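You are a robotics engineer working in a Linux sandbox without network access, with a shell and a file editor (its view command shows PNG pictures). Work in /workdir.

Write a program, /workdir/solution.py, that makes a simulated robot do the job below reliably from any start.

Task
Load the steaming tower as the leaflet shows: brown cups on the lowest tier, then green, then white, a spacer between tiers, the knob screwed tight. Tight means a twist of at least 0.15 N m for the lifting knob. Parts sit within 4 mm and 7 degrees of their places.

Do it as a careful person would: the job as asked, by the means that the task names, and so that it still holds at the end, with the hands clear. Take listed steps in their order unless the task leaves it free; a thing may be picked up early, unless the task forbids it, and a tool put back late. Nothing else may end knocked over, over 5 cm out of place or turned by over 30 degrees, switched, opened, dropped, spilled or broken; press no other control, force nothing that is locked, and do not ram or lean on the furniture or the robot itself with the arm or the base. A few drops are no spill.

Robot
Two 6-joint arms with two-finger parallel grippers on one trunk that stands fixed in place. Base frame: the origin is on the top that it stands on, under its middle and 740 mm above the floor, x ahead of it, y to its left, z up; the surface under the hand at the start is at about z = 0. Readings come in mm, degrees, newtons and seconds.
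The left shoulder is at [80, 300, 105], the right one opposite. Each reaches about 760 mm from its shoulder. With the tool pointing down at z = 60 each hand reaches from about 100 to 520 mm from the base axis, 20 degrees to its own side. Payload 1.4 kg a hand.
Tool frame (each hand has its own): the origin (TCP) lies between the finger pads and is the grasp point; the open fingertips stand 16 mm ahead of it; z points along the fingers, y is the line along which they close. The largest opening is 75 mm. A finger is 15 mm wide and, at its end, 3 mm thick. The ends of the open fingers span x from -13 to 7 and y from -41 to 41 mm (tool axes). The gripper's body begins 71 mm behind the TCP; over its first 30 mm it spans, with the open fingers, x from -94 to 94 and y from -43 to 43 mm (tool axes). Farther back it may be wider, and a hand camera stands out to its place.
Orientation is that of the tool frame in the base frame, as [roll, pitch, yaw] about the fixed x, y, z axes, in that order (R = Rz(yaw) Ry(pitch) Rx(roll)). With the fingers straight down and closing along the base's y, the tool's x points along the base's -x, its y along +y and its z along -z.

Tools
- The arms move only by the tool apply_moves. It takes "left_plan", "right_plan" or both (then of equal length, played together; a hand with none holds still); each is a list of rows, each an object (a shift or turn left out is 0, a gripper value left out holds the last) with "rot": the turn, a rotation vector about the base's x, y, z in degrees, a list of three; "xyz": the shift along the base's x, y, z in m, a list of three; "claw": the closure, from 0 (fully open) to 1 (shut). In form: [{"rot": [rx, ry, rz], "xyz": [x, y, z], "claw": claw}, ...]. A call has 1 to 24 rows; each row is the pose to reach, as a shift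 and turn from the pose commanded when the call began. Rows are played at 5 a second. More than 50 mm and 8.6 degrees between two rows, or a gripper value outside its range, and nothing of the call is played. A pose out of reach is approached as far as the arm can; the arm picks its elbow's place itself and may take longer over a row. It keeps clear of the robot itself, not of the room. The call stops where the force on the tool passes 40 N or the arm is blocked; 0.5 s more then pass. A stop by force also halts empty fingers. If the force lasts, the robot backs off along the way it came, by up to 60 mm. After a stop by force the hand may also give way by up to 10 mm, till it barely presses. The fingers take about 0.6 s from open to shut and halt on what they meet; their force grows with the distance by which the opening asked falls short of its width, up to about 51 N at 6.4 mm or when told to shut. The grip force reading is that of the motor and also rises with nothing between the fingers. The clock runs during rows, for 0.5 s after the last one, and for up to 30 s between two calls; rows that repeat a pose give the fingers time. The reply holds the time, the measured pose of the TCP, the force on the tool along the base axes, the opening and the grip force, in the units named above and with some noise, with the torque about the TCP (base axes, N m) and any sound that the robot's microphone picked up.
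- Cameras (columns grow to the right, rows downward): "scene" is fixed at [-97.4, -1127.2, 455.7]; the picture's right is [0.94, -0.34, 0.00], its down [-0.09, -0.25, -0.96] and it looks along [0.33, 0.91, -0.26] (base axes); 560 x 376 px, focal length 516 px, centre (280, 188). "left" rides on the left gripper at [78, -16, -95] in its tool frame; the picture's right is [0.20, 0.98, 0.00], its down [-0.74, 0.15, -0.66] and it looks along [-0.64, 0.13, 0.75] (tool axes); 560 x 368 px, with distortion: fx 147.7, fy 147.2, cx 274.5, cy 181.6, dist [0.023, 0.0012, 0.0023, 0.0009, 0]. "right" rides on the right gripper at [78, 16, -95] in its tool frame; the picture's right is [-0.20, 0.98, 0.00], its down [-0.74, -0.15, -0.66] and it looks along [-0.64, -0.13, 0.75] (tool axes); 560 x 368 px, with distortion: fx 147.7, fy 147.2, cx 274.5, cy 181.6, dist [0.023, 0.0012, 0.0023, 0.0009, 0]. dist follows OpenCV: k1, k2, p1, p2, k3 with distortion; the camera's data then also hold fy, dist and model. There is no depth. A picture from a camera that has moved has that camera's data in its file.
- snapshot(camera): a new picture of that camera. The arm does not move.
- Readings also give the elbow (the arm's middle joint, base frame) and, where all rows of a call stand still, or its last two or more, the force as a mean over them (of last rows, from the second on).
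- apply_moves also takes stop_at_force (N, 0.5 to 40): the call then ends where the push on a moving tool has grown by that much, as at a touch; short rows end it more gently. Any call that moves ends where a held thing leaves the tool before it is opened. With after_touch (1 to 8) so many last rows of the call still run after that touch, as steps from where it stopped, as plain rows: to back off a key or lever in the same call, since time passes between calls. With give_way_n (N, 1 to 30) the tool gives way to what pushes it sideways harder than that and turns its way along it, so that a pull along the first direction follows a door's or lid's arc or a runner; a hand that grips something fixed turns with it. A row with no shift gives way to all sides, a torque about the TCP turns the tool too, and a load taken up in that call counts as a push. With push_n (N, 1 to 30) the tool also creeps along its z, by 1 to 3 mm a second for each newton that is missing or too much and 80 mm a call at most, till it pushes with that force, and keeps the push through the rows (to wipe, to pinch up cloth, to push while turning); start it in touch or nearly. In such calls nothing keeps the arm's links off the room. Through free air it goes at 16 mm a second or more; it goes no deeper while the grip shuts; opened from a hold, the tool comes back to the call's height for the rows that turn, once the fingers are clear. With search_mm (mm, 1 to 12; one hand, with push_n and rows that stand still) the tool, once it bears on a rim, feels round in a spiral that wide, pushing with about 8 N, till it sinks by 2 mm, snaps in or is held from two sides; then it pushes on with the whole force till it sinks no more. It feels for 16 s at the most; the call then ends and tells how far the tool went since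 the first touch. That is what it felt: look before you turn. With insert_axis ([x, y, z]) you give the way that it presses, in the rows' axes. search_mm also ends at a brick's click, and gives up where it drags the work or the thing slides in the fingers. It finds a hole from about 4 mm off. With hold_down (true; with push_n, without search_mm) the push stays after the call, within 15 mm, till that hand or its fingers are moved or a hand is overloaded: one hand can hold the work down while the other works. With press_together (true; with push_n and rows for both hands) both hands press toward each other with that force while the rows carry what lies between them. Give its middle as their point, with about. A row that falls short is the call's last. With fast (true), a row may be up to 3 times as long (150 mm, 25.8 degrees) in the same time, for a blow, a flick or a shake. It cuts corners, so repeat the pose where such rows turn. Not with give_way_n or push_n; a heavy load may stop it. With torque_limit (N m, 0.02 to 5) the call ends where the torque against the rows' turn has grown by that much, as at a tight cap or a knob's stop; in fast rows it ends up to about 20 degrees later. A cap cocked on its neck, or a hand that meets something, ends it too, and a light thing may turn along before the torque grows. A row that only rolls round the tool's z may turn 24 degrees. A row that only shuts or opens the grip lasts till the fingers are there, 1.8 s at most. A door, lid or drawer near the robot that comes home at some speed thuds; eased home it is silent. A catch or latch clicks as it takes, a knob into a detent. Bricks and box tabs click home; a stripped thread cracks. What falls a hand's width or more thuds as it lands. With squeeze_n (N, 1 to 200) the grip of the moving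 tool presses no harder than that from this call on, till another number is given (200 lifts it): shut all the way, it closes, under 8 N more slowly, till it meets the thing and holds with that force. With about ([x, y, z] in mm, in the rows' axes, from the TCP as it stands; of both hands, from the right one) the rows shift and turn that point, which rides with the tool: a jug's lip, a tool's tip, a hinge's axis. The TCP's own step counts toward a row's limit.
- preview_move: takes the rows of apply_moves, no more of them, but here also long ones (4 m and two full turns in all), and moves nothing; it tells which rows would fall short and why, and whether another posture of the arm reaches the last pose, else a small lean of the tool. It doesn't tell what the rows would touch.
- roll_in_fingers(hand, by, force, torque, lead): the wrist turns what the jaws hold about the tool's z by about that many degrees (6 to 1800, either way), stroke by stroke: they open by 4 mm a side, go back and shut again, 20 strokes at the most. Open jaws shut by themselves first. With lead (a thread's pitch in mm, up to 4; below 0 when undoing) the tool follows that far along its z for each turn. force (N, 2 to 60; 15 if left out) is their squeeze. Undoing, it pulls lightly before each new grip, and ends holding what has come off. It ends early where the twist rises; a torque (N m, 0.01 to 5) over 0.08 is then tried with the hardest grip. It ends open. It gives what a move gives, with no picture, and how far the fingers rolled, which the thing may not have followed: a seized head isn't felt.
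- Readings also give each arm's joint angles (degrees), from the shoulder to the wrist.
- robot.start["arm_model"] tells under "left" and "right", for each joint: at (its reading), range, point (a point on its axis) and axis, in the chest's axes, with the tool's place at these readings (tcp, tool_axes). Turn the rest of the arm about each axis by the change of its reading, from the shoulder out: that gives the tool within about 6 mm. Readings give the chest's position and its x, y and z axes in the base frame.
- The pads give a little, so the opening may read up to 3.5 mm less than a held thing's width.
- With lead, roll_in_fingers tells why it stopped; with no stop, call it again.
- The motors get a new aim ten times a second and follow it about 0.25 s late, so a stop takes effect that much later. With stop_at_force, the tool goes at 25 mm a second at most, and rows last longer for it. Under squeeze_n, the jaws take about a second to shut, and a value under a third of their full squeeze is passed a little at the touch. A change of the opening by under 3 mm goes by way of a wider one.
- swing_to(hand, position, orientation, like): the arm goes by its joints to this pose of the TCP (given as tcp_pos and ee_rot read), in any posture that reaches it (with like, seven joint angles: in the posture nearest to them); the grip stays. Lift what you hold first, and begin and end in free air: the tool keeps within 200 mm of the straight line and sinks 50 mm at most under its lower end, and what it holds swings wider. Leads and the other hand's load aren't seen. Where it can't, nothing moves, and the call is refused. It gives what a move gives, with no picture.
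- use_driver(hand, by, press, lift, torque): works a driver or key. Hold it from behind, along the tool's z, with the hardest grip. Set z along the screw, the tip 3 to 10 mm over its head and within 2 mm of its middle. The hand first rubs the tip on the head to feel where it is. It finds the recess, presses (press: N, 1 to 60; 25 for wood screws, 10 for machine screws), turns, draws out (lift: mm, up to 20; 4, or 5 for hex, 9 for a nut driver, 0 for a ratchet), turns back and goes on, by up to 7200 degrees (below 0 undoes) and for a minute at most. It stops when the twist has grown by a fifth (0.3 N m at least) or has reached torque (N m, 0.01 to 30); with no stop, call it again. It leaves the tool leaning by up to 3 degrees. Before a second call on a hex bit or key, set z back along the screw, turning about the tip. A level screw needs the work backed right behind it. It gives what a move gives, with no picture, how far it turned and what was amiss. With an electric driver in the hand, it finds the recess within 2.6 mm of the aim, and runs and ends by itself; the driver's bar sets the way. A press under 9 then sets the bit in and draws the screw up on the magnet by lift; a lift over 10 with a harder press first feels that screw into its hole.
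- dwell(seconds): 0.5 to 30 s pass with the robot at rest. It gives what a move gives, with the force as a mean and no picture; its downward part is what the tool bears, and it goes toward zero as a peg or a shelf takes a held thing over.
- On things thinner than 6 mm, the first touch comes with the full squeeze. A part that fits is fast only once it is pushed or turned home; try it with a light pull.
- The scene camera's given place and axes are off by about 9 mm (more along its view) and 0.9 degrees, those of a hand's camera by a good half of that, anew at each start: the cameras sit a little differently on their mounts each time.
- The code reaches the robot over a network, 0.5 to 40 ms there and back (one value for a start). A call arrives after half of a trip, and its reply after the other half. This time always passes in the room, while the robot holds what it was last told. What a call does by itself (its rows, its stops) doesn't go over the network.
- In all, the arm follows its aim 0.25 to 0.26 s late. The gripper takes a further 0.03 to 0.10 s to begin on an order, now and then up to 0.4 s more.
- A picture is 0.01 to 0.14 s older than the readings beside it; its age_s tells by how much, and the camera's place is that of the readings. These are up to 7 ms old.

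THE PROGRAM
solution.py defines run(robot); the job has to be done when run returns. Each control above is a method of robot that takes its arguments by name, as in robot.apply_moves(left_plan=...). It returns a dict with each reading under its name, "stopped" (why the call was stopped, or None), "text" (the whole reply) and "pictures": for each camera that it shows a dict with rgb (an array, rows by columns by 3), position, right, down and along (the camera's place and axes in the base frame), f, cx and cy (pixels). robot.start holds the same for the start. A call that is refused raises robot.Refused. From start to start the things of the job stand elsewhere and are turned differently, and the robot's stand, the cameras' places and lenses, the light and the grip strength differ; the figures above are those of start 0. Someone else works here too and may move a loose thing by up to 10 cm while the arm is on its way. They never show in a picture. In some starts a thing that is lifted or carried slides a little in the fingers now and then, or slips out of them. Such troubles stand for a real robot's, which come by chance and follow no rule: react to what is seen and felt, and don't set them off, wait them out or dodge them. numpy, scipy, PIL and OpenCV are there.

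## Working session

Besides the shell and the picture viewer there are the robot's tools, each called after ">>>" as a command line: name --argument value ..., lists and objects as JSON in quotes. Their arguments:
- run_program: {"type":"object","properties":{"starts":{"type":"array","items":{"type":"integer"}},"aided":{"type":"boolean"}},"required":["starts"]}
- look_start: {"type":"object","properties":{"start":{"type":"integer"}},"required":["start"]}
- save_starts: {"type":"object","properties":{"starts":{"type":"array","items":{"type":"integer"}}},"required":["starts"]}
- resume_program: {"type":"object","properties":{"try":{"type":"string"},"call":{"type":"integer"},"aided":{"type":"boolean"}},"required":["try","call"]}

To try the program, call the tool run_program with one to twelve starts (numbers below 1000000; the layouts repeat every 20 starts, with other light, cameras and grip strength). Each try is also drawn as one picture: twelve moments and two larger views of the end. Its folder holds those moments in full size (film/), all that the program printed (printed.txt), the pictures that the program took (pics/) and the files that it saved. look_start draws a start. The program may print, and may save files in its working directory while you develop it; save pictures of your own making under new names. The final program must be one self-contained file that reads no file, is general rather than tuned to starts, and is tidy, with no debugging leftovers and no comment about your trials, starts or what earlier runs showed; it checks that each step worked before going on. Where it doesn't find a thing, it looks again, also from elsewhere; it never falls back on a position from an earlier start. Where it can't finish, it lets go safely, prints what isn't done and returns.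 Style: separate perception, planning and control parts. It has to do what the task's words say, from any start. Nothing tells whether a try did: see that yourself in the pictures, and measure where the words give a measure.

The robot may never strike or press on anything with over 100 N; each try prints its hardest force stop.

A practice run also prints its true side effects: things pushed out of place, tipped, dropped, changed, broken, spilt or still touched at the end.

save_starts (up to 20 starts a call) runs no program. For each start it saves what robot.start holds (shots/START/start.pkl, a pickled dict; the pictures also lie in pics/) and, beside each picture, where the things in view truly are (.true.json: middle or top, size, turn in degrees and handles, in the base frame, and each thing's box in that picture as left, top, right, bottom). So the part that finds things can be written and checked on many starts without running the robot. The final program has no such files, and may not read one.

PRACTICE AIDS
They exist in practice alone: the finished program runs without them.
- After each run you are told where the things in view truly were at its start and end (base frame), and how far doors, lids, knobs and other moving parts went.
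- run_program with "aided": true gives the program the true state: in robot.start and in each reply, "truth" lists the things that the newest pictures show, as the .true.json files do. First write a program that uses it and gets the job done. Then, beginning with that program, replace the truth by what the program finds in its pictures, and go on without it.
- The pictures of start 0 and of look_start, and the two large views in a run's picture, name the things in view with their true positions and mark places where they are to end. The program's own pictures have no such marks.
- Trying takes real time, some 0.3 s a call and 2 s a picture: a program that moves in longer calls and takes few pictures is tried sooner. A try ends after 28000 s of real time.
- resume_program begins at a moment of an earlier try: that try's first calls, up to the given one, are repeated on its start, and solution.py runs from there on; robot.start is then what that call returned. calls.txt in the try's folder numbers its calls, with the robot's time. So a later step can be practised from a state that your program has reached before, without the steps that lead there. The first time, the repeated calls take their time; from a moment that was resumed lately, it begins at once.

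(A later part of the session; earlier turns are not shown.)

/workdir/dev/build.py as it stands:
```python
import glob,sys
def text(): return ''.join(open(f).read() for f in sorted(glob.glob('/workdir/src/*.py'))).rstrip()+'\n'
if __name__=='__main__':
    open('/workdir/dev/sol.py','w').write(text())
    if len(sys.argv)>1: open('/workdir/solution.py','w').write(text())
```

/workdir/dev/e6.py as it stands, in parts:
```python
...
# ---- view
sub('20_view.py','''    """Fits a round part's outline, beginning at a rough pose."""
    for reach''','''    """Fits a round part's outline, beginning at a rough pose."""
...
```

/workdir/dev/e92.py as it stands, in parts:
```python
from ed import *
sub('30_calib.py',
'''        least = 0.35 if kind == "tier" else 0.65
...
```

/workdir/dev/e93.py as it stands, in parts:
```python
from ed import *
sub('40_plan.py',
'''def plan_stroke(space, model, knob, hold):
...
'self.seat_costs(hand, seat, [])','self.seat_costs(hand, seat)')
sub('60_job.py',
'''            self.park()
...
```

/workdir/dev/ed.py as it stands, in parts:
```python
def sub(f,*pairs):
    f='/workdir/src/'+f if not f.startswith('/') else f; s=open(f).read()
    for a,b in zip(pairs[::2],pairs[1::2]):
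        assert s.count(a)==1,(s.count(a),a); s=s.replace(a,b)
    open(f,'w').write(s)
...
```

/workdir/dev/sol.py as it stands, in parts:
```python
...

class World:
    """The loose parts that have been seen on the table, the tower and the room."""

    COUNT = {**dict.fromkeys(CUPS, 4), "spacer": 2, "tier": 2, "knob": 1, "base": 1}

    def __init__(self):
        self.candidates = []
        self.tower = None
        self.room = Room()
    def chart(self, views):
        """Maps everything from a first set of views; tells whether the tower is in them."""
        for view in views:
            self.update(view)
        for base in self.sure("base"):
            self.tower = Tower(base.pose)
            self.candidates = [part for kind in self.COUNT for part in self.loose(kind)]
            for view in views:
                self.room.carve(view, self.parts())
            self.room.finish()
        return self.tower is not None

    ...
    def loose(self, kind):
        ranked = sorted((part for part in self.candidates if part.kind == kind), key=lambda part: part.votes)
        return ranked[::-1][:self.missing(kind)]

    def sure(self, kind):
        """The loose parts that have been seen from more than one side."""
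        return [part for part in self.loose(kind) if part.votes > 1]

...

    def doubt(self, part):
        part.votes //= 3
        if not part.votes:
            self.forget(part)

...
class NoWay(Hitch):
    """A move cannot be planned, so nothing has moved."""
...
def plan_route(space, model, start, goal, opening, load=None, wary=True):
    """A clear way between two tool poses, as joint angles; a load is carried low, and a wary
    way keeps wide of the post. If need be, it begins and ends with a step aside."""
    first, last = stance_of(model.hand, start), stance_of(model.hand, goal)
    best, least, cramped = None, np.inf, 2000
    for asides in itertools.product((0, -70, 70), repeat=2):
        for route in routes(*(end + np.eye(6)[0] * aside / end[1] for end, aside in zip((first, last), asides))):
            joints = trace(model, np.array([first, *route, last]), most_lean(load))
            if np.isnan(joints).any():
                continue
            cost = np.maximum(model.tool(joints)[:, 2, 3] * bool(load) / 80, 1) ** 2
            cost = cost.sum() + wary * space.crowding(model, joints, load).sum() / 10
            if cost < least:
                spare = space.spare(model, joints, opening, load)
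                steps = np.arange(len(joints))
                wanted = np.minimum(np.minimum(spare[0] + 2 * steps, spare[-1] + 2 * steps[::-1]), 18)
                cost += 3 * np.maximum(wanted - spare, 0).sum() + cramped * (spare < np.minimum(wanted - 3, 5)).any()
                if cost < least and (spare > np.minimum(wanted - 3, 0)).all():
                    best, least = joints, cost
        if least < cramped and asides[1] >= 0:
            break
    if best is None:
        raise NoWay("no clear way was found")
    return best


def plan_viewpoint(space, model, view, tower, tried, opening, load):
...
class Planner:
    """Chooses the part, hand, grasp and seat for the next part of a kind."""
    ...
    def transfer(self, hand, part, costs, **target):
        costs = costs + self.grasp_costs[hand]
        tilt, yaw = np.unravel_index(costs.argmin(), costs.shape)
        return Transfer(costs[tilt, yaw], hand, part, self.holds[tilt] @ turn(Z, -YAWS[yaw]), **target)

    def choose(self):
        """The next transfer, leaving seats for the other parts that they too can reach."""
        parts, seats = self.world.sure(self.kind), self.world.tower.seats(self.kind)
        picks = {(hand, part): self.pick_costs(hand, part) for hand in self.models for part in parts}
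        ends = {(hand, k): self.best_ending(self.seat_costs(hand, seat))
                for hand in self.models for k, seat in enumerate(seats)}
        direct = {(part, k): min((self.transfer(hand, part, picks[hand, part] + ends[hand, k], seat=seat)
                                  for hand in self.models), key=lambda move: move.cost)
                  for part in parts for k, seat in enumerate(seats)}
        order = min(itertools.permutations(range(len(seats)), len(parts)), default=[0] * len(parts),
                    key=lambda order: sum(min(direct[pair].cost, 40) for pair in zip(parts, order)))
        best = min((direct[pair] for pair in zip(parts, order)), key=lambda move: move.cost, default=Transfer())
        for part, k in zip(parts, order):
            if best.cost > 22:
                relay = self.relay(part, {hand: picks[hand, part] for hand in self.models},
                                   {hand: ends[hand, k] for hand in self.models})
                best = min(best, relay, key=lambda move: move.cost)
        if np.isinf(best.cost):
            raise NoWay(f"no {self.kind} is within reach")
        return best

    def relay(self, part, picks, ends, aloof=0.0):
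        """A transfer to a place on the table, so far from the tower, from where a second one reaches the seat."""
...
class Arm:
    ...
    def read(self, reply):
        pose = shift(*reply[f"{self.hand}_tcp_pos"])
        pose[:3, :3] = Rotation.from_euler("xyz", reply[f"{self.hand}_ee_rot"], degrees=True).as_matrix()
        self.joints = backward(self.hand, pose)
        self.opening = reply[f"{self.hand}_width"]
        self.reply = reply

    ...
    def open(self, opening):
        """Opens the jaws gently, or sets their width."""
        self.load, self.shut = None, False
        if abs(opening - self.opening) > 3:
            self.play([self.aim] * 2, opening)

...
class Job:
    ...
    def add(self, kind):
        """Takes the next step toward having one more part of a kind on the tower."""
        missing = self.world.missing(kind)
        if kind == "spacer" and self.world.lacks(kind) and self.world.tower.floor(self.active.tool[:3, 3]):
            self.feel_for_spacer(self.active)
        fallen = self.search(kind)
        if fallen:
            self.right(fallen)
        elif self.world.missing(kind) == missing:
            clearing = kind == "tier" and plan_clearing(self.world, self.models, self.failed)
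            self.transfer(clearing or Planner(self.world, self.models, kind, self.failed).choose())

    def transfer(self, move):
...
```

```bash
cd /workdir/dev; L=../runs/031_start318/log.txt; n=$(grep -n "the tier has left" $L | head -1 | cut -d: -f1); sed -n "$((n+22)),$((n+110))p" $L | grep -v "  track\|  glide\|  hold" | cut -c1-170 | head -14
python - <<'E'
from ed import sub
sub('30_calib.py' if 'class World' in open('/workdir/src/30_calib.py').read() else '20_view.py',
'''            self.candidates = [part for kind in self.COUNT for part in self.loose(kind)]
            for view in views:''','''            self.forget_surplus()
            for view in views:''',
'''    def doubt(self, part):''','''    def forget_surplus(self):
        """Keeps only as many candidates as there are parts, so that look-alikes do not gather votes."""
        self.candidates = [part for kind in self.COUNT for part in self.loose(kind)]

    def doubt(self, part):''')
sub('40_plan.py','''        if np.isinf(best.cost):
            raise NoWay(f"no {self.kind} is within reach")
        return best

    def relay''','''        return best

    def relay''')
sub('60_job.py','''            self.transfer(clearing or Planner(self.world, self.models, kind, self.failed).choose())
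''','''            move = clearing or Planner(self.world, self.models, kind, self.failed).choose()
            if np.isinf(move.cost):
                for part in self.world.sure(kind):
                    self.world.doubt(part)
                raise NoWay(f"no {kind} is within reach")
            self.transfer(move)
            self.world.forget_surplus()
''')
E
python build.py; awk 'length>120' sol.py; sed -n '/    def add(self, kind)/,/    def recover/p' sol.py; sed -n 1,60p dry3.py
```

```text
[361 580] FOUND None
[361 580] PLAN tier left cost 10 [402.6 149.4] tilt -10 seat [ 0.  0. 43.] spot None
[372 598]   closed 23.1 50.1
[383 613]   nod -36.4 moved [  4.5  -0.7 -34.7] F [-0.5  1.6 -0.5]
[389 618] PLACED tier [('tower ', -1.3, 0.1, 66.0, -93.0, 0), ('cup ti', -1.3, -0.9, 68.0, -2.0, 0), ('tier s', -1.3, -0.9, 46.0, 13.0, 0)]
[389 618] PLAN green cup right cost 11 [ 202.5 -397.1] tilt 0 seat [ -0. -50.  57.] spot None
[398 635]   closed 51.3 10.6
[412 651] PLACED green cup [('bean c', -1.7, -0.7, 20.0, -8.0, 0), ('pandan', -1.7, -0.7, 63.0, 133.0, 0)]
[412 651] PLAN green cup right cost 11 [ 334.8 -276.8] tilt 5 seat [ 0. 50. 57.] spot None
[421 665]   closed 51.2 8.2
[435 681] PLACED green cup [('bean c', -0.3, -1.5, 20.0, 85.0, 0), ('pandan', -2.3, -1.5, 63.0, 136.0, 0)]
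[435 681] PLAN green cup right cost 13 [ 500.6 -197.7] tilt 0 seat [-50.   0.  57.] spot None
[443 695]   closed 51.3 10.3
    def add(self, kind):
        """Takes the next step toward having one more part of a kind on the tower."""
        missing = self.world.missing(kind)
        if kind == "spacer" and self.world.lacks(kind) and self.world.tower.floor(self.active.tool[:3, 3]):
            self.feel_for_spacer(self.active)
        fallen = self.search(kind)
        if fallen:
            self.right(fallen)
        elif self.world.missing(kind) == missing:
            clearing = kind == "tier" and plan_clearing(self.world, self.models, self.failed)
            move = clearing or Planner(self.world, self.models, kind, self.failed).choose()
            if np.isinf(move.cost):
                for part in self.world.sure(kind):
                    self.world.doubt(part)
                raise NoWay(f"no {kind} is within reach")
            self.transfer(move)
            self.world.forget_surplus()

    def transfer(self, move):
        arm, seats = self.arms[move.hand], self.world.tower.seats(move.part.kind)
        self.failed.append((move.hand, move.part.pose @ inverse(move.hold)))
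        self.pick(arm, move.part, move.hold)
        if move.seat is None:
            _, yaw = plan_setting(Space(self.world), arm.model, arm.load, [move.spot], TABLE_RISE)
            self.set_down(arm, move.spot @ turn(Z, yaw))
        else:
            self.place(arm, sorted(seats, key=lambda seat: abs(seat - move.seat).sum()))
        self.failed.pop()

    def recover(self):
"""Stress dry run: tower (and a few parts) moved at random steps. usage: dry3.py seed... ; layout = seed%20"""
import sys,io,contextlib,os
src=open('dry.py').read().split("W=pickle.load")[0].replace('6.5*2*np.pi','1.2*2*np.pi'); exec(src)
W=list(pickle.load(open('w20.pkl','rb')).values()); add0=Job.add; os.makedirs('fails',exist_ok=True)
def slide(job,rng,part):
    w=job.world; holder=w.tower if part is None else part; old=holder.pose; holder.pose=shift(5000)@old; sp=Space(w); holder.pose=old
    R_=82 if part is None else RADIUS[part.kind]
    for _ in range(300):
        d=compass(1,rng.uniform(0,7))[0]*rng.uniform(55,100); p=old[:3,3]+d
        if elbow_room(sp,p[None])[0]>R_+5 and p[0]>125 and min(norm((p-shoulder(h))[:2]) for h in SIDE)<560:
            holder.pose=shift(*d)@old
            if Space(w).spare(job.active.model,job.active.joints[None],job.active.opening)[0]>0: return
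            holder.pose=old
clear0=sol.plan_clearing
def clear(*a):
    m=clear0(*a)
    if m: print('CLEAR',m.part.kind,m.part.pose[:2,3],m.spot[:2,3],round(m.cost))
    return m
sol.plan_clearing=clear
def go(seed):
    w,M=copy.deepcopy(W[seed%20]); R=Fake(); t0=time.time(); rng=np.random.default_rng(seed)
    when=rng.choice([0,0,0,1,2,4,6,8,10,12]); parts=set(rng.choice(17,3)); done=set()
    def survey(job):
        R.job=job; job.world=w; job.models=M
        for h in SIDE: job.arms[h].model=M[h]
    def add2(job,kind):
        R.kind=kind; n=len(w.tower.stack)
        if n not in done:
            done.add(n)
            if n==when: slide(job,rng,None)
            if n in parts: slide(job,rng,rng.choice(w.loose(kind)))
        for p in w.candidates: p.votes=max(p.votes,3)
        state=pickle.dumps((job.world.tower,job.world.candidates,job.failed,{h:a.joints for h,a in job.arms.items()},job.active.hand))
        try: return add0(job,kind)
        except Hitch:
            if not os.path.exists('fails/%d_%d.pkl'%(seed,n+1)): open('fails/%d_%d.pkl'%(seed,n+1),'wb').write(state)
            raise
    Job.survey=survey; Job.add=add2
    for p in w.candidates: p.seen_along=0.
    out=io.StringIO()
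    with contextlib.redirect_stdout(out):
        try: run(R)
        except Exception: print(traceback.format_exc(limit=-3))
    msgs=collections.Counter(l for l in out.getvalue().split('\n') if l and not l.startswith(('The tower is','Not done')))
    print(seed,'OK ' if w.tower.tight else 'FAIL',w.tower.pose[:2,3],'at',when,'sim %.0f cpu %.0f'%(R.t,time.time()-t0),dict(msgs),flush=True)
def load(name):
    tower,cands,failed,joints,hand=pickle.load(open('fails/%s.pkl'%name,'rb')); w,M=copy.deepcopy(W[int(name.split('_')[0])%20]); w.tower,w.candidates=tower,cands
    return w,M,failed,joints,hand
def draw(w,fn,extra=()):
    s=0.8; px=lambda p:(int((650-p[1])*s),int((680-p[0])*s))
    g=np.dstack(np.meshgrid(680-np.arange(int(760*s))/s,650-np.arange(int(1300*s))/s,indexing='ij')+[np.zeros((int(760*s),int(1300*s)))]) if 0 else np.stack([*np.meshgrid(680-np.arange(int(760*s))/s,650-np.arange(int(1300*s))/s,indexing='ij'),np.zeros((int(760*s),int(1300*s)))],-1)
    im=np.full(g.shape,255,np.uint8)
    for z,c in ((0,210),(50,170),(100,130),(200,80)): im[w.room.clearance(g+[0,0,z])<0]=c
    for x,y,r,t in ROBOT_CYLINDERS: cv2.circle(im,px((x,y)),int(r*s),(0,0,0),1)
    col={'brown cup':(20,70,140),'green cup':(0,170,0),'white cup':(0,150,255),'spacer':(255,0,0),'knob':(0,0,0)}
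    for p in w.parts(): cv2.circle(im,px(p.pose[:2,3]),int(RADIUS[p.kind]*s),col.get(p.kind,(200,0,200)),2)
    if fn: cv2.imwrite('/workdir/v/'+fn,im)
    return im
if __name__=='__main__':
    for a in sys.argv[1:]:
```

```bash
cd /workdir/dev; python build.py x; awk 'length>120' sol.py | head; python unused.py; wc -l /workdir/solution.py; cmp sol.py ../solution.py && echo same; ls /workdir/src; ls /workdir/runs | tail -5
```

```text
def run
2407 /workdir/solution.py
same
10_head.py
15_model.py
20_view.py
30_calib.py
35_fallen.py
40_plan.py
50_control.py
60_job.py
030_start318
031_start302
031_start306
031_start314
031_start318
```

```bash
cd /workdir/src; wc -l *.py; grep -n "forget_surplus" *.py
```

```text
   168 10_head.py
    67 15_model.py
   348 20_view.py
   464 30_calib.py
   142 35_fallen.py
   525 40_plan.py
   215 50_control.py
   478 60_job.py
  2407 total
30_calib.py:378:            self.forget_surplus()
30_calib.py:429:    def forget_surplus(self):
60_job.py:404:            self.world.forget_surplus()
```

```bash
cd /workdir/src; cat 60_job.py; sed -n 300,464p 30_calib.py
```

```text
# ======================================================================================
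# The job
# ======================================================================================

# Looks over the table: bearing (toward the other arm), distance and roll of the hand.
SURVEY = ((-60, 260, -75), (-25, 260, -75), (10, 260, -75), (45, 260, -75), (60, 370, 0), (30, 370, 0),
          (0, 370, 0), (-30, 370, 0), (-10, 280, 75), (25, 280, 75), (60, 280, 75), (40, 215, 0), (-5, 215, 0))
PARK = (-50, 215, 0)
SURVEY_HEIGHT = 185.0
CLEAR_HEIGHT = 170.0    # of the TCP, for the fingers and what they hold to be over the stud
SLIDE = 12.0    # how far a held part may have slid down unseen
TRIES = 16      # for each step of the leaflet


def lookout(hand, bearing, distance, roll):
    return pose_of(hand, [bearing * DEG * SIDE[hand], distance, SURVEY_HEIGHT, roll * DEG * SIDE[hand], 0, 0])


class Job:
    def __init__(self, robot):
        self.arms = {hand: Arm(robot, hand) for hand in SIDE}
        self.models = {hand: arm.model for hand, arm in self.arms.items()}
        self.lenses = {hand: Lens(robot.start["pictures"][hand]) for hand in SIDE}
        self.tables = {}
        self.world = World()
        self.active = self.arms["right"]        # the other arm is parked
        self.failed = []                        # hand and grasp of each transfer that went wrong
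        self.twists = [0.15]                    # what each step of turning the knob took, after a first guess
        self.hitches = (Hitch, robot.Refused, ValueError)       # the last from a fit that has degenerated

    # ---- Looking

    def view(self, shot):
        model = self.models[shot.hand]
        view = View(shot.rgb, self.lenses[shot.hand], self.tables[shot.hand], model.camera(shot.joints, shot.lag))
        view.hide(model.tool(shot.joints, shot.lag), hand_pieces(shot.hand, shot.opening)[:-2])
        return view

    def look(self, arm):
        return self.view(arm.shoot())

    def sweep(self, arm, aside):
        """Pictures of the table from high above."""
        shots = []
        arm.swing(reach(arm.model, raised(arm.tool, SURVEY_HEIGHT - arm.tool[2, 3])[None], 40 * DEG)[0])
        for stance in (*np.add(SURVEY, [aside, 0, 0]), PARK):
            arm.follow(reach(arm.model, lookout(arm.hand, *stance)[None], 40 * DEG))
            shots.append(arm.shoot())
        self.tables[arm.hand] = np.median([table_colour(shot.rgb) for shot in shots], axis=0)
        return shots

    def survey(self):
        """Looks over the table with both hands, calibrates the arms and maps the parts and the room."""
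        shots = []
        for aside in (0, -15):
            shots += [shot for arm in self.arms.values() for shot in self.sweep(arm, aside)]
            for first_pass in (True, False):
                for shot in shots:
                    shot.sightings = find_landmarks(self.view(shot))
                calibrate(self.models, shots)
                for hand in self.arms if first_pass else ():
                    fit_mount(self.models[hand], self.lenses[hand], [shot for shot in shots if shot.hand == hand])
            self.world = World()
            if self.world.chart([self.view(shot) for shot in shots]):
                return
        raise Hitch("the tower was not found")

    def peek(self, arm, poses):
        """Views from those of some poses that can be reached."""
        views = []
        for pose in poses:
            with contextlib.suppress(NoWay):
                self.travel(arm, self.overlook(arm, pose))
                views.append(self.look(arm))
                self.world.update(views[-1])
        return views

    def inspect(self, place):
        """Close views of a place from three sides."""
        def strain(arm):
            return max(abs(norm((place - shoulder(arm.hand))[:2]) - 310), 110) - 40 * (arm is self.active)

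        arm = min(self.arms.values(), key=strain)
        return self.peek(arm, plan_inspection(Space(self.world), arm.model, place))

    def search(self, kind):
        """Looks for the parts of a kind whose place is not known: under the hand, wherever something
        like one shows, and all over the table. Gives one that has fallen over, if it finds one."""
        world, under = self.world, self.active.tool[:3, 3]
        origin = np.r_[under[:2], world.tower.floor(under) + FACE[kind] / 2]
        arms = sorted(self.arms.values(), key=lambda arm: arm is not self.active)
        lookouts = [(arm, [lookout(arm.hand, *stance)]) for arm in arms for stance in SURVEY]
        hints, visited = [origin], []
        while world.lacks(kind):
            hints = [part.pose[:3, 3] for part in world.loose(kind) if part.votes == 1] + hints
            hints = [hint for hint in hints if all(norm((hint - place)[:2]) > 45 for place in visited)]
            if hints and len(visited) < 20:
                visited.append(hints[0])
                views = self.inspect(hints[0])
            elif lookouts:
                views = self.peek(*lookouts.pop(0))
            else:
                break
            world.tower.admit(views, kind)
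            for pose in find_fallen(views, kind, world) if world.lacks(kind) else ():
                if len(views) > 1 and norm((middle_of(kind, pose) - visited[-1])[:2]) < 60:
                    return Part(kind, pose)
                hints.append(middle_of(kind, pose))
            hints.sort(key=lambda hint: norm(hint - origin))
        return None

    def feel_for_spacer(self, arm):
        """Shuts the jaws round the post to tell whether a lost spacer has dropped onto it."""
        tower, grip = self.world.tower, GRIPS["spacer"]
        seat = tower.seats("spacer")[0]
        tool, entry = plan_feeling(Space(self.world), arm.model, tower, seat), entry_height("spacer", seat)
        self.travel(arm, raised(tower.pose @ tool, entry), wary=False)
        arm.open(grip.opening)
        tower.track(self.look(arm), widely=False)
        arm.settle(tower.pose @ tool, 2.0)
        arm.close(8.0)
        if abs(arm.opening - grip.width) < 3:
            tower.stack.append(Part("spacer", seat))
        arm.let_go()
        arm.glide(raised(tower.pose @ tool, entry), pace=0.4, lean=15 * DEG)

    def check_load(self, arm):
        """Measures how the held part lies in the fingers. Gives the view, with that part masked."""
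        view, load = self.look(arm), arm.load
        load.pose = inverse(arm.tool) @ refit(view, load.kind, arm.tool @ load.pose, SLIDING)
        view.hide(arm.tool @ load.pose, load.corners(), windows=load.windows())
        return view

    def find_tower(self, arm, view):
        """Finds the tower in a view, or else from other places nearby."""
        tower, tried = self.world.tower, [arm.tool]
        while not tower.track(view):
            if len(tried) > 4:
                raise Hitch("the tower is not in view")
            tried.append(plan_viewpoint(Space(self.world), arm.model, view, tower, tried, arm.opening, arm.load))
            self.travel(arm, tried[-1])
            view = self.check_load(arm) if arm.load else self.look(arm)

    # ---- Moving

    def travel(self, arm, goal, wary=True, short=0.0):
        """Takes the hand through free air, to a goal or some way short of it, after parking the other arm."""
        if arm is not self.active:
            self.park()
            arm.retake()    # a stop of one arm resets the commanded pose of both
        self.active = arm
        route = plan_route(Space(self.world), arm.model, arm.tool, goal, arm.opening, arm.load, wary)
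        far = np.flatnonzero(norm(arm.model.tool(route)[:, :2, 3] - goal[:2, 3]) >= short)
        arm.follow(route[:far.max(initial=0) + 1], 0.8 if arm.load else 1.0)

    def park(self):
        self.travel(self.active, lookout(self.active.hand, *PARK))

    def overlook(self, arm, pose):
        """The lowest pose over a given one that is safe even if the tower has been moved."""
        poses = np.array([raised(pose, by) for by in range(0, 150, 10)])
        joints = reach(arm.model, poses, most_lean(arm.load))
        valid = np.isfinite(joints).all(1)
        if not valid.any():
            raise NoWay("a pose is out of reach")
        return poses[valid][Space(self.world).crowding(arm.model, joints[valid], arm.load).argmin()]

    # ---- Picking up

    def confirm(self, arm, part, may_be_hidden=False):
        """Looks at a part again; it and the tower must be where the plan had them."""
        before = np.array([part.pose[:3, 3], self.world.tower.pose[:3, 3]])
        view = self.look(arm)
        if part not in self.world.update(view):
            fitted = refit(view, part.kind, part.pose, LEVEL)
            if part not in self.world.candidates or (fitted is part.pose and not may_be_hidden):
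                self.world.doubt(part)
                raise Hitch(f"the {part.kind} is not where it was")
            part.pose = upright(fitted[:2, 3], FACE[part.kind], yaw_of(fitted))
        if norm(before - [part.pose[:3, 3], self.world.tower.pose[:3, 3]]).max() > 8:
            raise Hitch(f"the {part.kind} or the tower has moved")

    def check_room(self, arm, pose, without=()):
        joints = reach(arm.model, pose[None], 8 * DEG)
        if Space(self.world, without).spare(arm.model, joints, arm.opening, arm.load)[0] < -3:
            raise Hitch("something is in the way")

    def pick(self, arm, part, hold):
        grip, yaw = GRIPS[part.kind], yaw_of(part.pose)

        def grasp():
            return part.pose @ turn(Z, yaw + wrap(yaw_of(part.pose) - yaw, QUARTER) - yaw_of(part.pose)) @ inverse(hold)

        self.travel(arm, self.overlook(arm, raised(grasp(), HOVER)))
        arm.open(grip.opening)
        if arm.tool[2, 3] > grasp()[2, 3] + HOVER + 15:
            self.confirm(arm, part, may_be_hidden=True)
            self.travel(arm, raised(grasp(), HOVER), wary=False)
        self.confirm(arm, part)
        self.check_room(arm, grasp(), [part])
        arm.settle(raised(grasp(), 16), 2.0)
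        arm.settle(grasp(), 1.0, tries=2)
        part.pose = refit(self.look(arm), part.kind, part.pose, LEVEL)
        arm.settle(grasp(), 1.5, tries=2)
        arm.close(grip.squeeze)
        self.world.forget(part)
        if abs(arm.opening - grip.width + 1) > 4.5:
            raise Hitch(f"the fingers missed the {part.kind}")
        arm.hold(part.kind, refit(self.look(arm), part.kind, grasp() @ hold, LEVEL))
        arm.rise(HOVER + 5)
        self.check_load(arm)

    def right(self, part):
        """Takes a fallen part and stands it on the table."""
        grip = LOW_GRIPS[part.kind]
        self.world.forget_unsure(part.kind)
        ways = {arm: plan_gathering(Space(self.world), arm.model, part, self.failed) for arm in self.arms.values()}
        arm = min(ways, key=lambda arm: ways[arm][0] - 15 * (arm is self.active))
        cost, grasp = ways[arm]
        if np.isinf(cost):
            raise NoWay(f"the fallen {part.kind} is out of reach")
        self.failed.append((arm.hand, grasp))
        self.travel(arm, self.overlook(arm, raised(grasp, HOVER)))
        arm.open(grip.opening)
        self.travel(arm, raised(grasp, HOVER), wary=False)
        arm.settle(raised(grasp, 24), 2.0)
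        arm.settle(grasp, 1.5, tries=2)
        arm.close(grip.squeeze)
        if arm.opening < 0.7 * grip.width:
            raise Hitch(f"the fingers missed the fallen {part.kind}")
        arm.hold(part.kind, part.pose)
        arm.rise(HOVER)
        self.put_away(arm)
        self.failed.pop()

    # ---- Putting down

    def put_away(self, arm):
        """Stands the held part on a free place near where it was taken."""
        space = Space(self.world)
        places = free_places(space, arm.load.kind, 18, [arm.hand], [arm.source])
        if elbow_room(space, arm.source[None])[0] > RADIUS[arm.load.kind] + 1:
            places.append(arm.source)
        self.set_down(arm, plan_standing(space, arm.model, arm.load, places))

    def set_down(self, arm, spot):
        """Puts the held part on the table, in a given pose."""
        self.travel(arm, self.overlook(arm, arm.holding_at(raised(spot, HOVER))))
        self.world.update(self.check_load(arm))
        self.check_room(arm, arm.holding_at(raised(spot, 8)))
        self.travel(arm, arm.holding_at(raised(spot, HOVER)), wary=False)
        arm.settle(arm.holding_at(raised(spot, 6)), 2.0)
        arm.glide(arm.holding_at(raised(spot, -1)), free=False)
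        self.world.candidates.append(Part(arm.load.kind, upright(spot[:2, 3], FACE[arm.load.kind], yaw_of(spot))))
        arm.let_go()
        arm.rise(HOVER)
        self.world.update(self.look(arm))

    def over(self, arm, seat, height):
        """The tool pose that has the held part at a height over a seat."""
        return arm.holding_at(raised(self.world.tower.pose @ seat, height))

    def bring(self, arm, seats):
        """Carries the held part to just over a seat. Gives that seat, turned as the part will be."""
        tower, load = self.world.tower, arm.load
        for _ in range(4):
            planned = tower.pose
            k, yaw = plan_setting(Space(self.world), arm.model, load, [planned @ seat for seat in seats],
                                  tower_rise(load.kind, seats[0], load.pose))
            seat = seats[k] @ turn(Z, yaw)
            entry = entry_height(load.kind, seat)
            self.travel(arm, self.over(arm, seat, entry + 8), wary=False, short=RADIUS[load.kind] + 65)
            if not tower.track(self.check_load(arm)):
                self.travel(arm, self.overlook(arm, self.over(arm, seat, entry + 8)))
                self.find_tower(arm, self.check_load(arm))
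            if norm(((tower.pose - planned) @ seat)[:3, 3]) < 8:
                self.travel(arm, self.over(arm, seat, entry + 8), wary=False)
                tower.track(self.check_load(arm), widely=False)
                return seat
        raise Hitch("the tower keeps moving")

    def thread(self, arm, seat):
        """Lowers the held part until the post, or the stud, is felt to have entered it."""
        contact, entry = contact_height(arm.load.kind, seat), entry_height(arm.load.kind, seat)
        sink = 3.5 if arm.load.kind == "knob" else 6.0
        for _ in range(4):
            goal = self.over(arm, seat, contact)
            hover = nodded(reach(arm.model, goal[None], 5 * DEG)[0], entry - contact)
            if np.isnan(hover).any():
                break
            arm.settle(arm.model.tool(hover), 1.0, lean=5 * DEG)
            arm.nod(-sink - 5 - arm.miss(goal)[2], free=False)
            if arm.miss(goal)[2] > -sink:
                arm.nod(-8, free=False)
            if arm.miss(goal)[2] > -sink:
                arm.feel_down()
            self.check_load(arm)
            miss = arm.miss(self.over(arm, seat, contact))
            if miss[2] < -sink and norm(miss[:2]) < 7:
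                return
            arm.rise(entry - contact - miss[2])
            self.world.tower.track(self.check_load(arm))
< truncated lines 304-323 >
...       tower, kind = self.world.tower, arm.load.kind
        seat = self.bring(arm, seats)
        if kind not in CUPS:
            self.thread(arm, seat)
        if kind == "knob":
            hold, arm.load = arm.load.pose, None
            tower.stack.append(Part(kind, seat))
            self.stroke(arm, hold)
            return
        self.lower(arm, seat)
        away = self.over(arm, seat, entry_height(kind, seat) - 10 * (kind not in CUPS))
        tower.stack.append(Part(kind, seat))
        arm.let_go()
        arm.glide(away, pace=0.4, lean=15 * DEG)
        view = self.look(arm)
        self.world.update(view)
        if kind != "spacer" and not tower.bears(view, kind, seat):      # a spacer was felt to be on the post
            tower.stack.pop()
            raise Hitch(f"the {kind} is not seen on its seat")

    # ---- Screwing

    def stroke(self, arm, hold):
        """Turns the knob as far as one grasp can; tells whether it has become tight."""
        tower, grip = self.world.tower, GRIPS["knob"]
        turns = len(self.twists) / 24
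        knob = raised(tower.pose @ tower.stack[-1].pose, max(THREAD_LENGTH - PITCH * turns, 2))
        tools = plan_stroke(Space(self.world), arm.model, knob, hold, arm.tool if arm.shut else None)
        if not len(tools):
            raise NoWay("the knob is out of reach")
        if not arm.shut:
            here = norm(gap(arm.tool, tools)[:, 3:]).argmin()
            if norm((arm.tool - tools[here])[:2, 3]) > 10:
                self.travel(arm, raised(tools[here], 30), wary=False)
                self.find_tower(arm, self.look(arm))
                return False
            arm.open(grip.opening)
            arm.follow(reach(arm.model, tools[here::-1], 3 * DEG))
            arm.settle(tools[0], 1.2)
            arm.close(grip.squeeze)
            if abs(arm.opening - grip.width) > 4:
                tower.stack.pop()
                raise Hitch("the knob is not on the stud")
        tight = arm.wind(raised(tools, -5), self.twists)
        arm.open(grip.opening)
        tower.track(self.look(arm))
        return tight

    def tighten(self):
        tower = self.world.tower
        seat = tower.stack[-1].pose
        hand, hold = plan_twisting(Space(self.world), self.models, raised(tower.pose @ seat, THREAD_LENGTH),
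                                   self.active.hand)
        arm = self.arms[hand]
        if not any(self.stroke(arm, hold) for _ in range(40)):
            raise Hitch("the knob does not get tight")
        arm.rise(25)
        view = self.look(arm)
        tower.track(view)
        if SEAT_TOLERANCE < tower.misfit(view, "knob", seat) < np.inf:
            raise Hitch("the knob binds before it is home")
        tower.tight = True

    # ---- The whole job

    def add(self, kind):
        """Takes the next step toward having one more part of a kind on the tower."""
        missing = self.world.missing(kind)
        if kind == "spacer" and self.world.lacks(kind) and self.world.tower.floor(self.active.tool[:3, 3]):
            self.feel_for_spacer(self.active)
        fallen = self.search(kind)
        if fallen:
            self.right(fallen)
        elif self.world.missing(kind) == missing:
            clearing = kind == "tier" and plan_clearing(self.world, self.models, self.failed)
            move = clearing or Planner(self.world, self.models, kind, self.failed).choose()
            if np.isinf(move.cost):
                for part in self.world.sure(kind):
                    self.world.doubt(part)
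                raise NoWay(f"no {kind} is within reach")
            self.transfer(move)
            self.world.forget_surplus()

    def transfer(self, move):
        arm, seats = self.arms[move.hand], self.world.tower.seats(move.part.kind)
        self.failed.append((move.hand, move.part.pose @ inverse(move.hold)))
        self.pick(arm, move.part, move.hold)
        if move.seat is None:
            _, yaw = plan_setting(Space(self.world), arm.model, arm.load, [move.spot], TABLE_RISE)
            self.set_down(arm, move.spot @ turn(Z, yaw))
        else:
            self.place(arm, sorted(seats, key=lambda seat: abs(seat - move.seat).sum()))
        self.failed.pop()

    def recover(self):
        """Gets the hand free after a hitch, putting down what it holds."""
        arm = self.active
        if not arm.load:
            arm.let_go()
        near_tower = norm((arm.tool - self.world.tower.pose)[:2, 3]) < 100
        height = CLEAR_HEIGHT + 2 * SLIDE * bool(arm.load) if near_tower else 2 * HOVER
        arm.rise(max(height - arm.tool[2, 3], 0))
        if arm.load:
            self.put_away(arm)
        self.world.update(self.look(arm))

    def work(self):
        """Takes the leaflet's steps in turn, trying each again after a hitch."""
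        tower, tries, troubled = self.world.tower, collections.Counter(), False
        while not tower.tight and tries[len(tower.stack)] < TRIES:
            step = len(tower.stack)
            tries[step] += 1
            try:
                if troubled:
                    self.recover()
                troubled = False
                if step < len(LEAFLET):
                    self.add(LEAFLET[step])
                else:
                    self.tighten()
            except self.hitches as hitch:
                print(f"Step {step + 1}: {hitch}.")
                troubled = True

    def shed(self):
        """Lowers a part that could not be put away onto whatever is under it, and lets go."""
        arm = self.active
        if arm.load:
            poses = np.array([raised(arm.tool, -by) for by in range(0, 200, 3)])
            joints = reach(arm.model, poses[1:], most_lean(arm.load))
            free = Space(self.world).spare(arm.model, joints, arm.opening, arm.load) > -2
            arm.glide(poses[free.argmin()], lean=most_lean(arm.load), free=False)
            arm.let_go()
            arm.rise(HOVER)

    def leave(self):
        """Leaves the hands empty and clear of the work."""
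        for step in (self.recover, self.shed, self.park) if self.world.tower else ():
            with contextlib.suppress(*self.hitches):
                step()

    def undone(self):
        tower = self.world.tower or Tower(None)
        return [f"put on a {kind}" for kind in LEAFLET[len(tower.stack):]] + ["tighten the knob"] * (not tower.tight)


def run(robot):
    job = Job(robot)
    try:
        job.survey()
        job.work()
    except job.hitches as hitch:
        print(f"Survey: {hitch}.")
    finally:
        job.leave()
        print(f"Not done: {', '.join(job.undone())}." if job.undone() else "The tower is loaded and its knob is tight.")
            return np.inf
        if kind in CUPS:
            fits = [cup for cup in find_cups(view, pose, 30) if cup.kind == kind]
        elif kind == "tier":
            fits = [fit_disc(view, kind, pose)]
        else:
            fits = [fit_round(view, kind, pose, (1, 1, 8, 0, 0, 0), (4, 3, 2))]
        least, steepest = (0.35, 9 * DEG) if kind == "tier" else (0.65, 12 * DEG)
        offsets = [gap(pose, fit.pose)[:3] for fit in fits
                   if fit and fit.share > least and lean_of(fit.pose) < steepest]
        # A cup's distance is seen less exactly than its direction, and it cannot lie under its seat.
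        sight, doubt = -view.eye(pose) / norm(view.eye(pose)), (-3, 12) if kind in CUPS else (0, 0)
        return min((norm(offset - sight * np.clip(offset @ sight, *doubt)) for offset in offsets), default=np.inf)

    def bears(self, view, kind, seat):
        return self.misfit(view, kind, seat) < SEAT_TOLERANCE + THREAD_LENGTH * (kind == "knob")

    def admit(self, views, kind):
        """Notes parts that are seen on free seats."""
        enough = 1 if kind in CUPS[:2] else 2
        self.stack += [Part(kind, seat) for seat in self.seats(kind)
                       if sum(self.bears(view, kind, seat) for view in views) >= enough]


def find_landmarks(view):
    """Cups and discs in the camera's frame, found without trusting the camera's pose."""
    centre = carry(view.camera, np.array([0, 0, 120.0]))
    found = find_cups(view, upright(centre, FACE[CUPS[0]]), 380) + find_discs(view, upright(centre, 11), 420)
    return [Sighting(s.kind, inverse(view.camera) @ s.pose, s.information, s.share) for s in found]


def refit(view, kind, pose, slack):
    """The exact pose of a part near a pose; that pose itself if the part cannot be made out."""
    fit = fit_disc(view, kind, pose) if kind in DISCS else fit_round(view, kind, pose, slack, (4, 2))
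    return fit.pose if fit and fit.share > (0.35 if kind in DISCS else 0.55) else pose


def find_parts(view, kinds, centre, half):
    """Sightings of parts that stand on the table round a place."""
    found = []
    if set(kinds) & set(CUPS):
        found += find_cups(view, upright(centre, FACE[CUPS[0]]), half)
    if "spacer" in kinds:
        found += find_spacers(view, upright(centre, FACE["spacer"]), half)
    if "knob" in kinds:
        found += find_knobs(view, upright(centre, FACE["knob"]), half)
    if set(kinds) & set(DISCS):
        for disc in find_discs(view, upright(centre, 11), half + 80, scales=(1.0,)):
            disc.kind = min(DISCS, key=lambda kind: abs(FACE[kind] - disc.pose[2, 3]))
            found.append(disc)
    eye, parts = view.camera[:3, 3], []
    for sighting in found:
        ray = sighting.pose[:3, 3] - eye
        stretch = (FACE[sighting.kind] - eye[2]) / ray[2]
        standing = abs(stretch - 1) < 0.07 and lean_of(sighting.pose) < (5 if sighting.kind in DISCS else 15) * DEG
        if sighting.kind in kinds and standing and -ray[2] > 0.35 * norm(ray):
            yaw = yaw_of(sighting.pose) if sighting.kind in DISCS else 0.0
            parts.append(Part(sighting.kind, upright(eye + stretch * ray, FACE[sighting.kind], yaw),
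                              seen_from=norm(ray) ** 2 / -ray[2], seen_along=ray / norm(ray)))
    return parts


class World:
    """The loose parts that have been seen on the table, the tower and the room."""

    COUNT = {**dict.fromkeys(CUPS, 4), "spacer": 2, "tier": 2, "knob": 1, "base": 1}

    def __init__(self):
        self.candidates = []
        self.tower = None
        self.room = Room()

    def chart(self, views):
        """Maps everything from a first set of views; tells whether the tower is in them."""
        for view in views:
            self.update(view)
        for base in self.sure("base"):
            self.tower = Tower(base.pose)
            self.forget_surplus()
            for view in views:
                self.room.carve(view, self.parts())
            self.room.finish()
        return self.tower is not None

    def missing(self, kind):
        """How many of a kind are not yet on the tower."""
        return self.COUNT[kind] - sum(part.kind == kind for part in (self.tower.parts() if self.tower else []))

    def loose(self, kind):
        ranked = sorted((part for part in self.candidates if part.kind == kind), key=lambda part: part.votes)
        return ranked[::-1][:self.missing(kind)]

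    def sure(self, kind):
        """The loose parts that have been seen from more than one side."""
        return [part for part in self.loose(kind) if part.votes > 1]

    def lacks(self, kind):
        return len(self.sure(kind)) < self.missing(kind)

    def parts(self):
        return [part for kind in self.COUNT for part in self.loose(kind)] + self.tower.parts()

    def foresee(self, kind):
        """The world as it will be when the last part of a kind is due."""
        future = copy.copy(self)
        tower = future.tower = copy.deepcopy(self.tower)
        while kind in LEAFLET[len(tower.stack) + 1:]:
            due = LEAFLET[len(tower.stack)]
            tower.stack.append(Part(due, tower.seats(due)[0]))
        return future

    def masked(self, view, sought):
        """The view with the known parts masked that may be mistaken for the sought kind."""
        view, tints = view.copy(), tint(view.image)
        for kind in {"brown cup": CUPS[::2], "green cup": [sought], "knob": []}.get(sought, self.COUNT):
            mask = np.zeros(tints.shape[:2], np.uint8)
            for part in self.sure(kind) + self.tower.parts():
                if part.kind == kind:
                    mask |= view.cover(part.pose, part.corners(2) if kind in DISCS else [shell(kind)], part.windows())
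            own = np.any([likeness(tints, *colour) > 0.15 for colour in COLOURS.get(kind, [GREY])], axis=0)
            view.image[ndimage.binary_dilation(own & ndimage.binary_dilation(mask, iterations=3)), 3] = 0
        return view

    def forget(self, part):
        self.candidates = [other for other in self.candidates if other is not part]

    def forget_unsure(self, kind):
        self.candidates = [part for part in self.candidates if part.kind != kind or part.votes > 1]

    def forget_surplus(self):
        """Keeps only as many candidates as there are parts, so that look-alikes do not gather votes."""
        self.candidates = [part for kind in self.COUNT for part in self.loose(kind)]

    def doubt(self, part):
        part.votes //= 3
        if not part.votes:
            self.forget(part)

    def update(self, view):
        """Notes the parts in a view, and forgets those whose place is bare. Gives the parts seen."""
        if self.tower:
            self.tower.track(view, widely=norm(view.eye(self.tower.pose)[:2]) < 250)
            view = view.copy()
            for part in self.tower.parts():
                view.hide(part.pose, part.corners())
        centre = carry(view.camera, np.array([0, 0, 120.0]))
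        seen = []
        for new in find_parts(view, [kind for kind in self.COUNT if self.missing(kind)], centre, 330):
            near = [part for part in self.candidates if part.kind == new.kind
                    and norm(part.pose[:2, 3] - new.pose[:2, 3]) < max(RADIUS[part.kind], 14)]
            part = max(near, key=lambda part: part.votes, default=new)
            self.candidates = [other for other in self.candidates if other not in near] + [part]
            part.votes += bool(part.votes > 1 or norm(part.seen_along - new.seen_along) > 0.3)
            if new.seen_from < 1.3 * part.seen_from or norm(part.pose[:2, 3] - new.pose[:2, 3]) > new.seen_from / 80:
                part.pose, part.seen_from = new.pose, new.seen_from
            seen.append(part)
        for part in self.candidates:
            ring = {"spacer": 9, "knob": 9, "tier": 22, "base": 22}.get(part.kind, 10)
            rgb, visible = view.sample(part.pose, np.array([ring * compass(16), ring / 2 * compass(16)]))
            gone = part not in seen and (bare(rgb) & visible).mean() > 0.9 and norm(view.eye(part.pose)) < 380
            hub = part.kind == "spacer" and any(norm((part.pose - tier.pose)[:2, 3]) < 22 for tier in self.sure("tier"))
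            if gone or hub:
                self.forget(part)
        return seen
```

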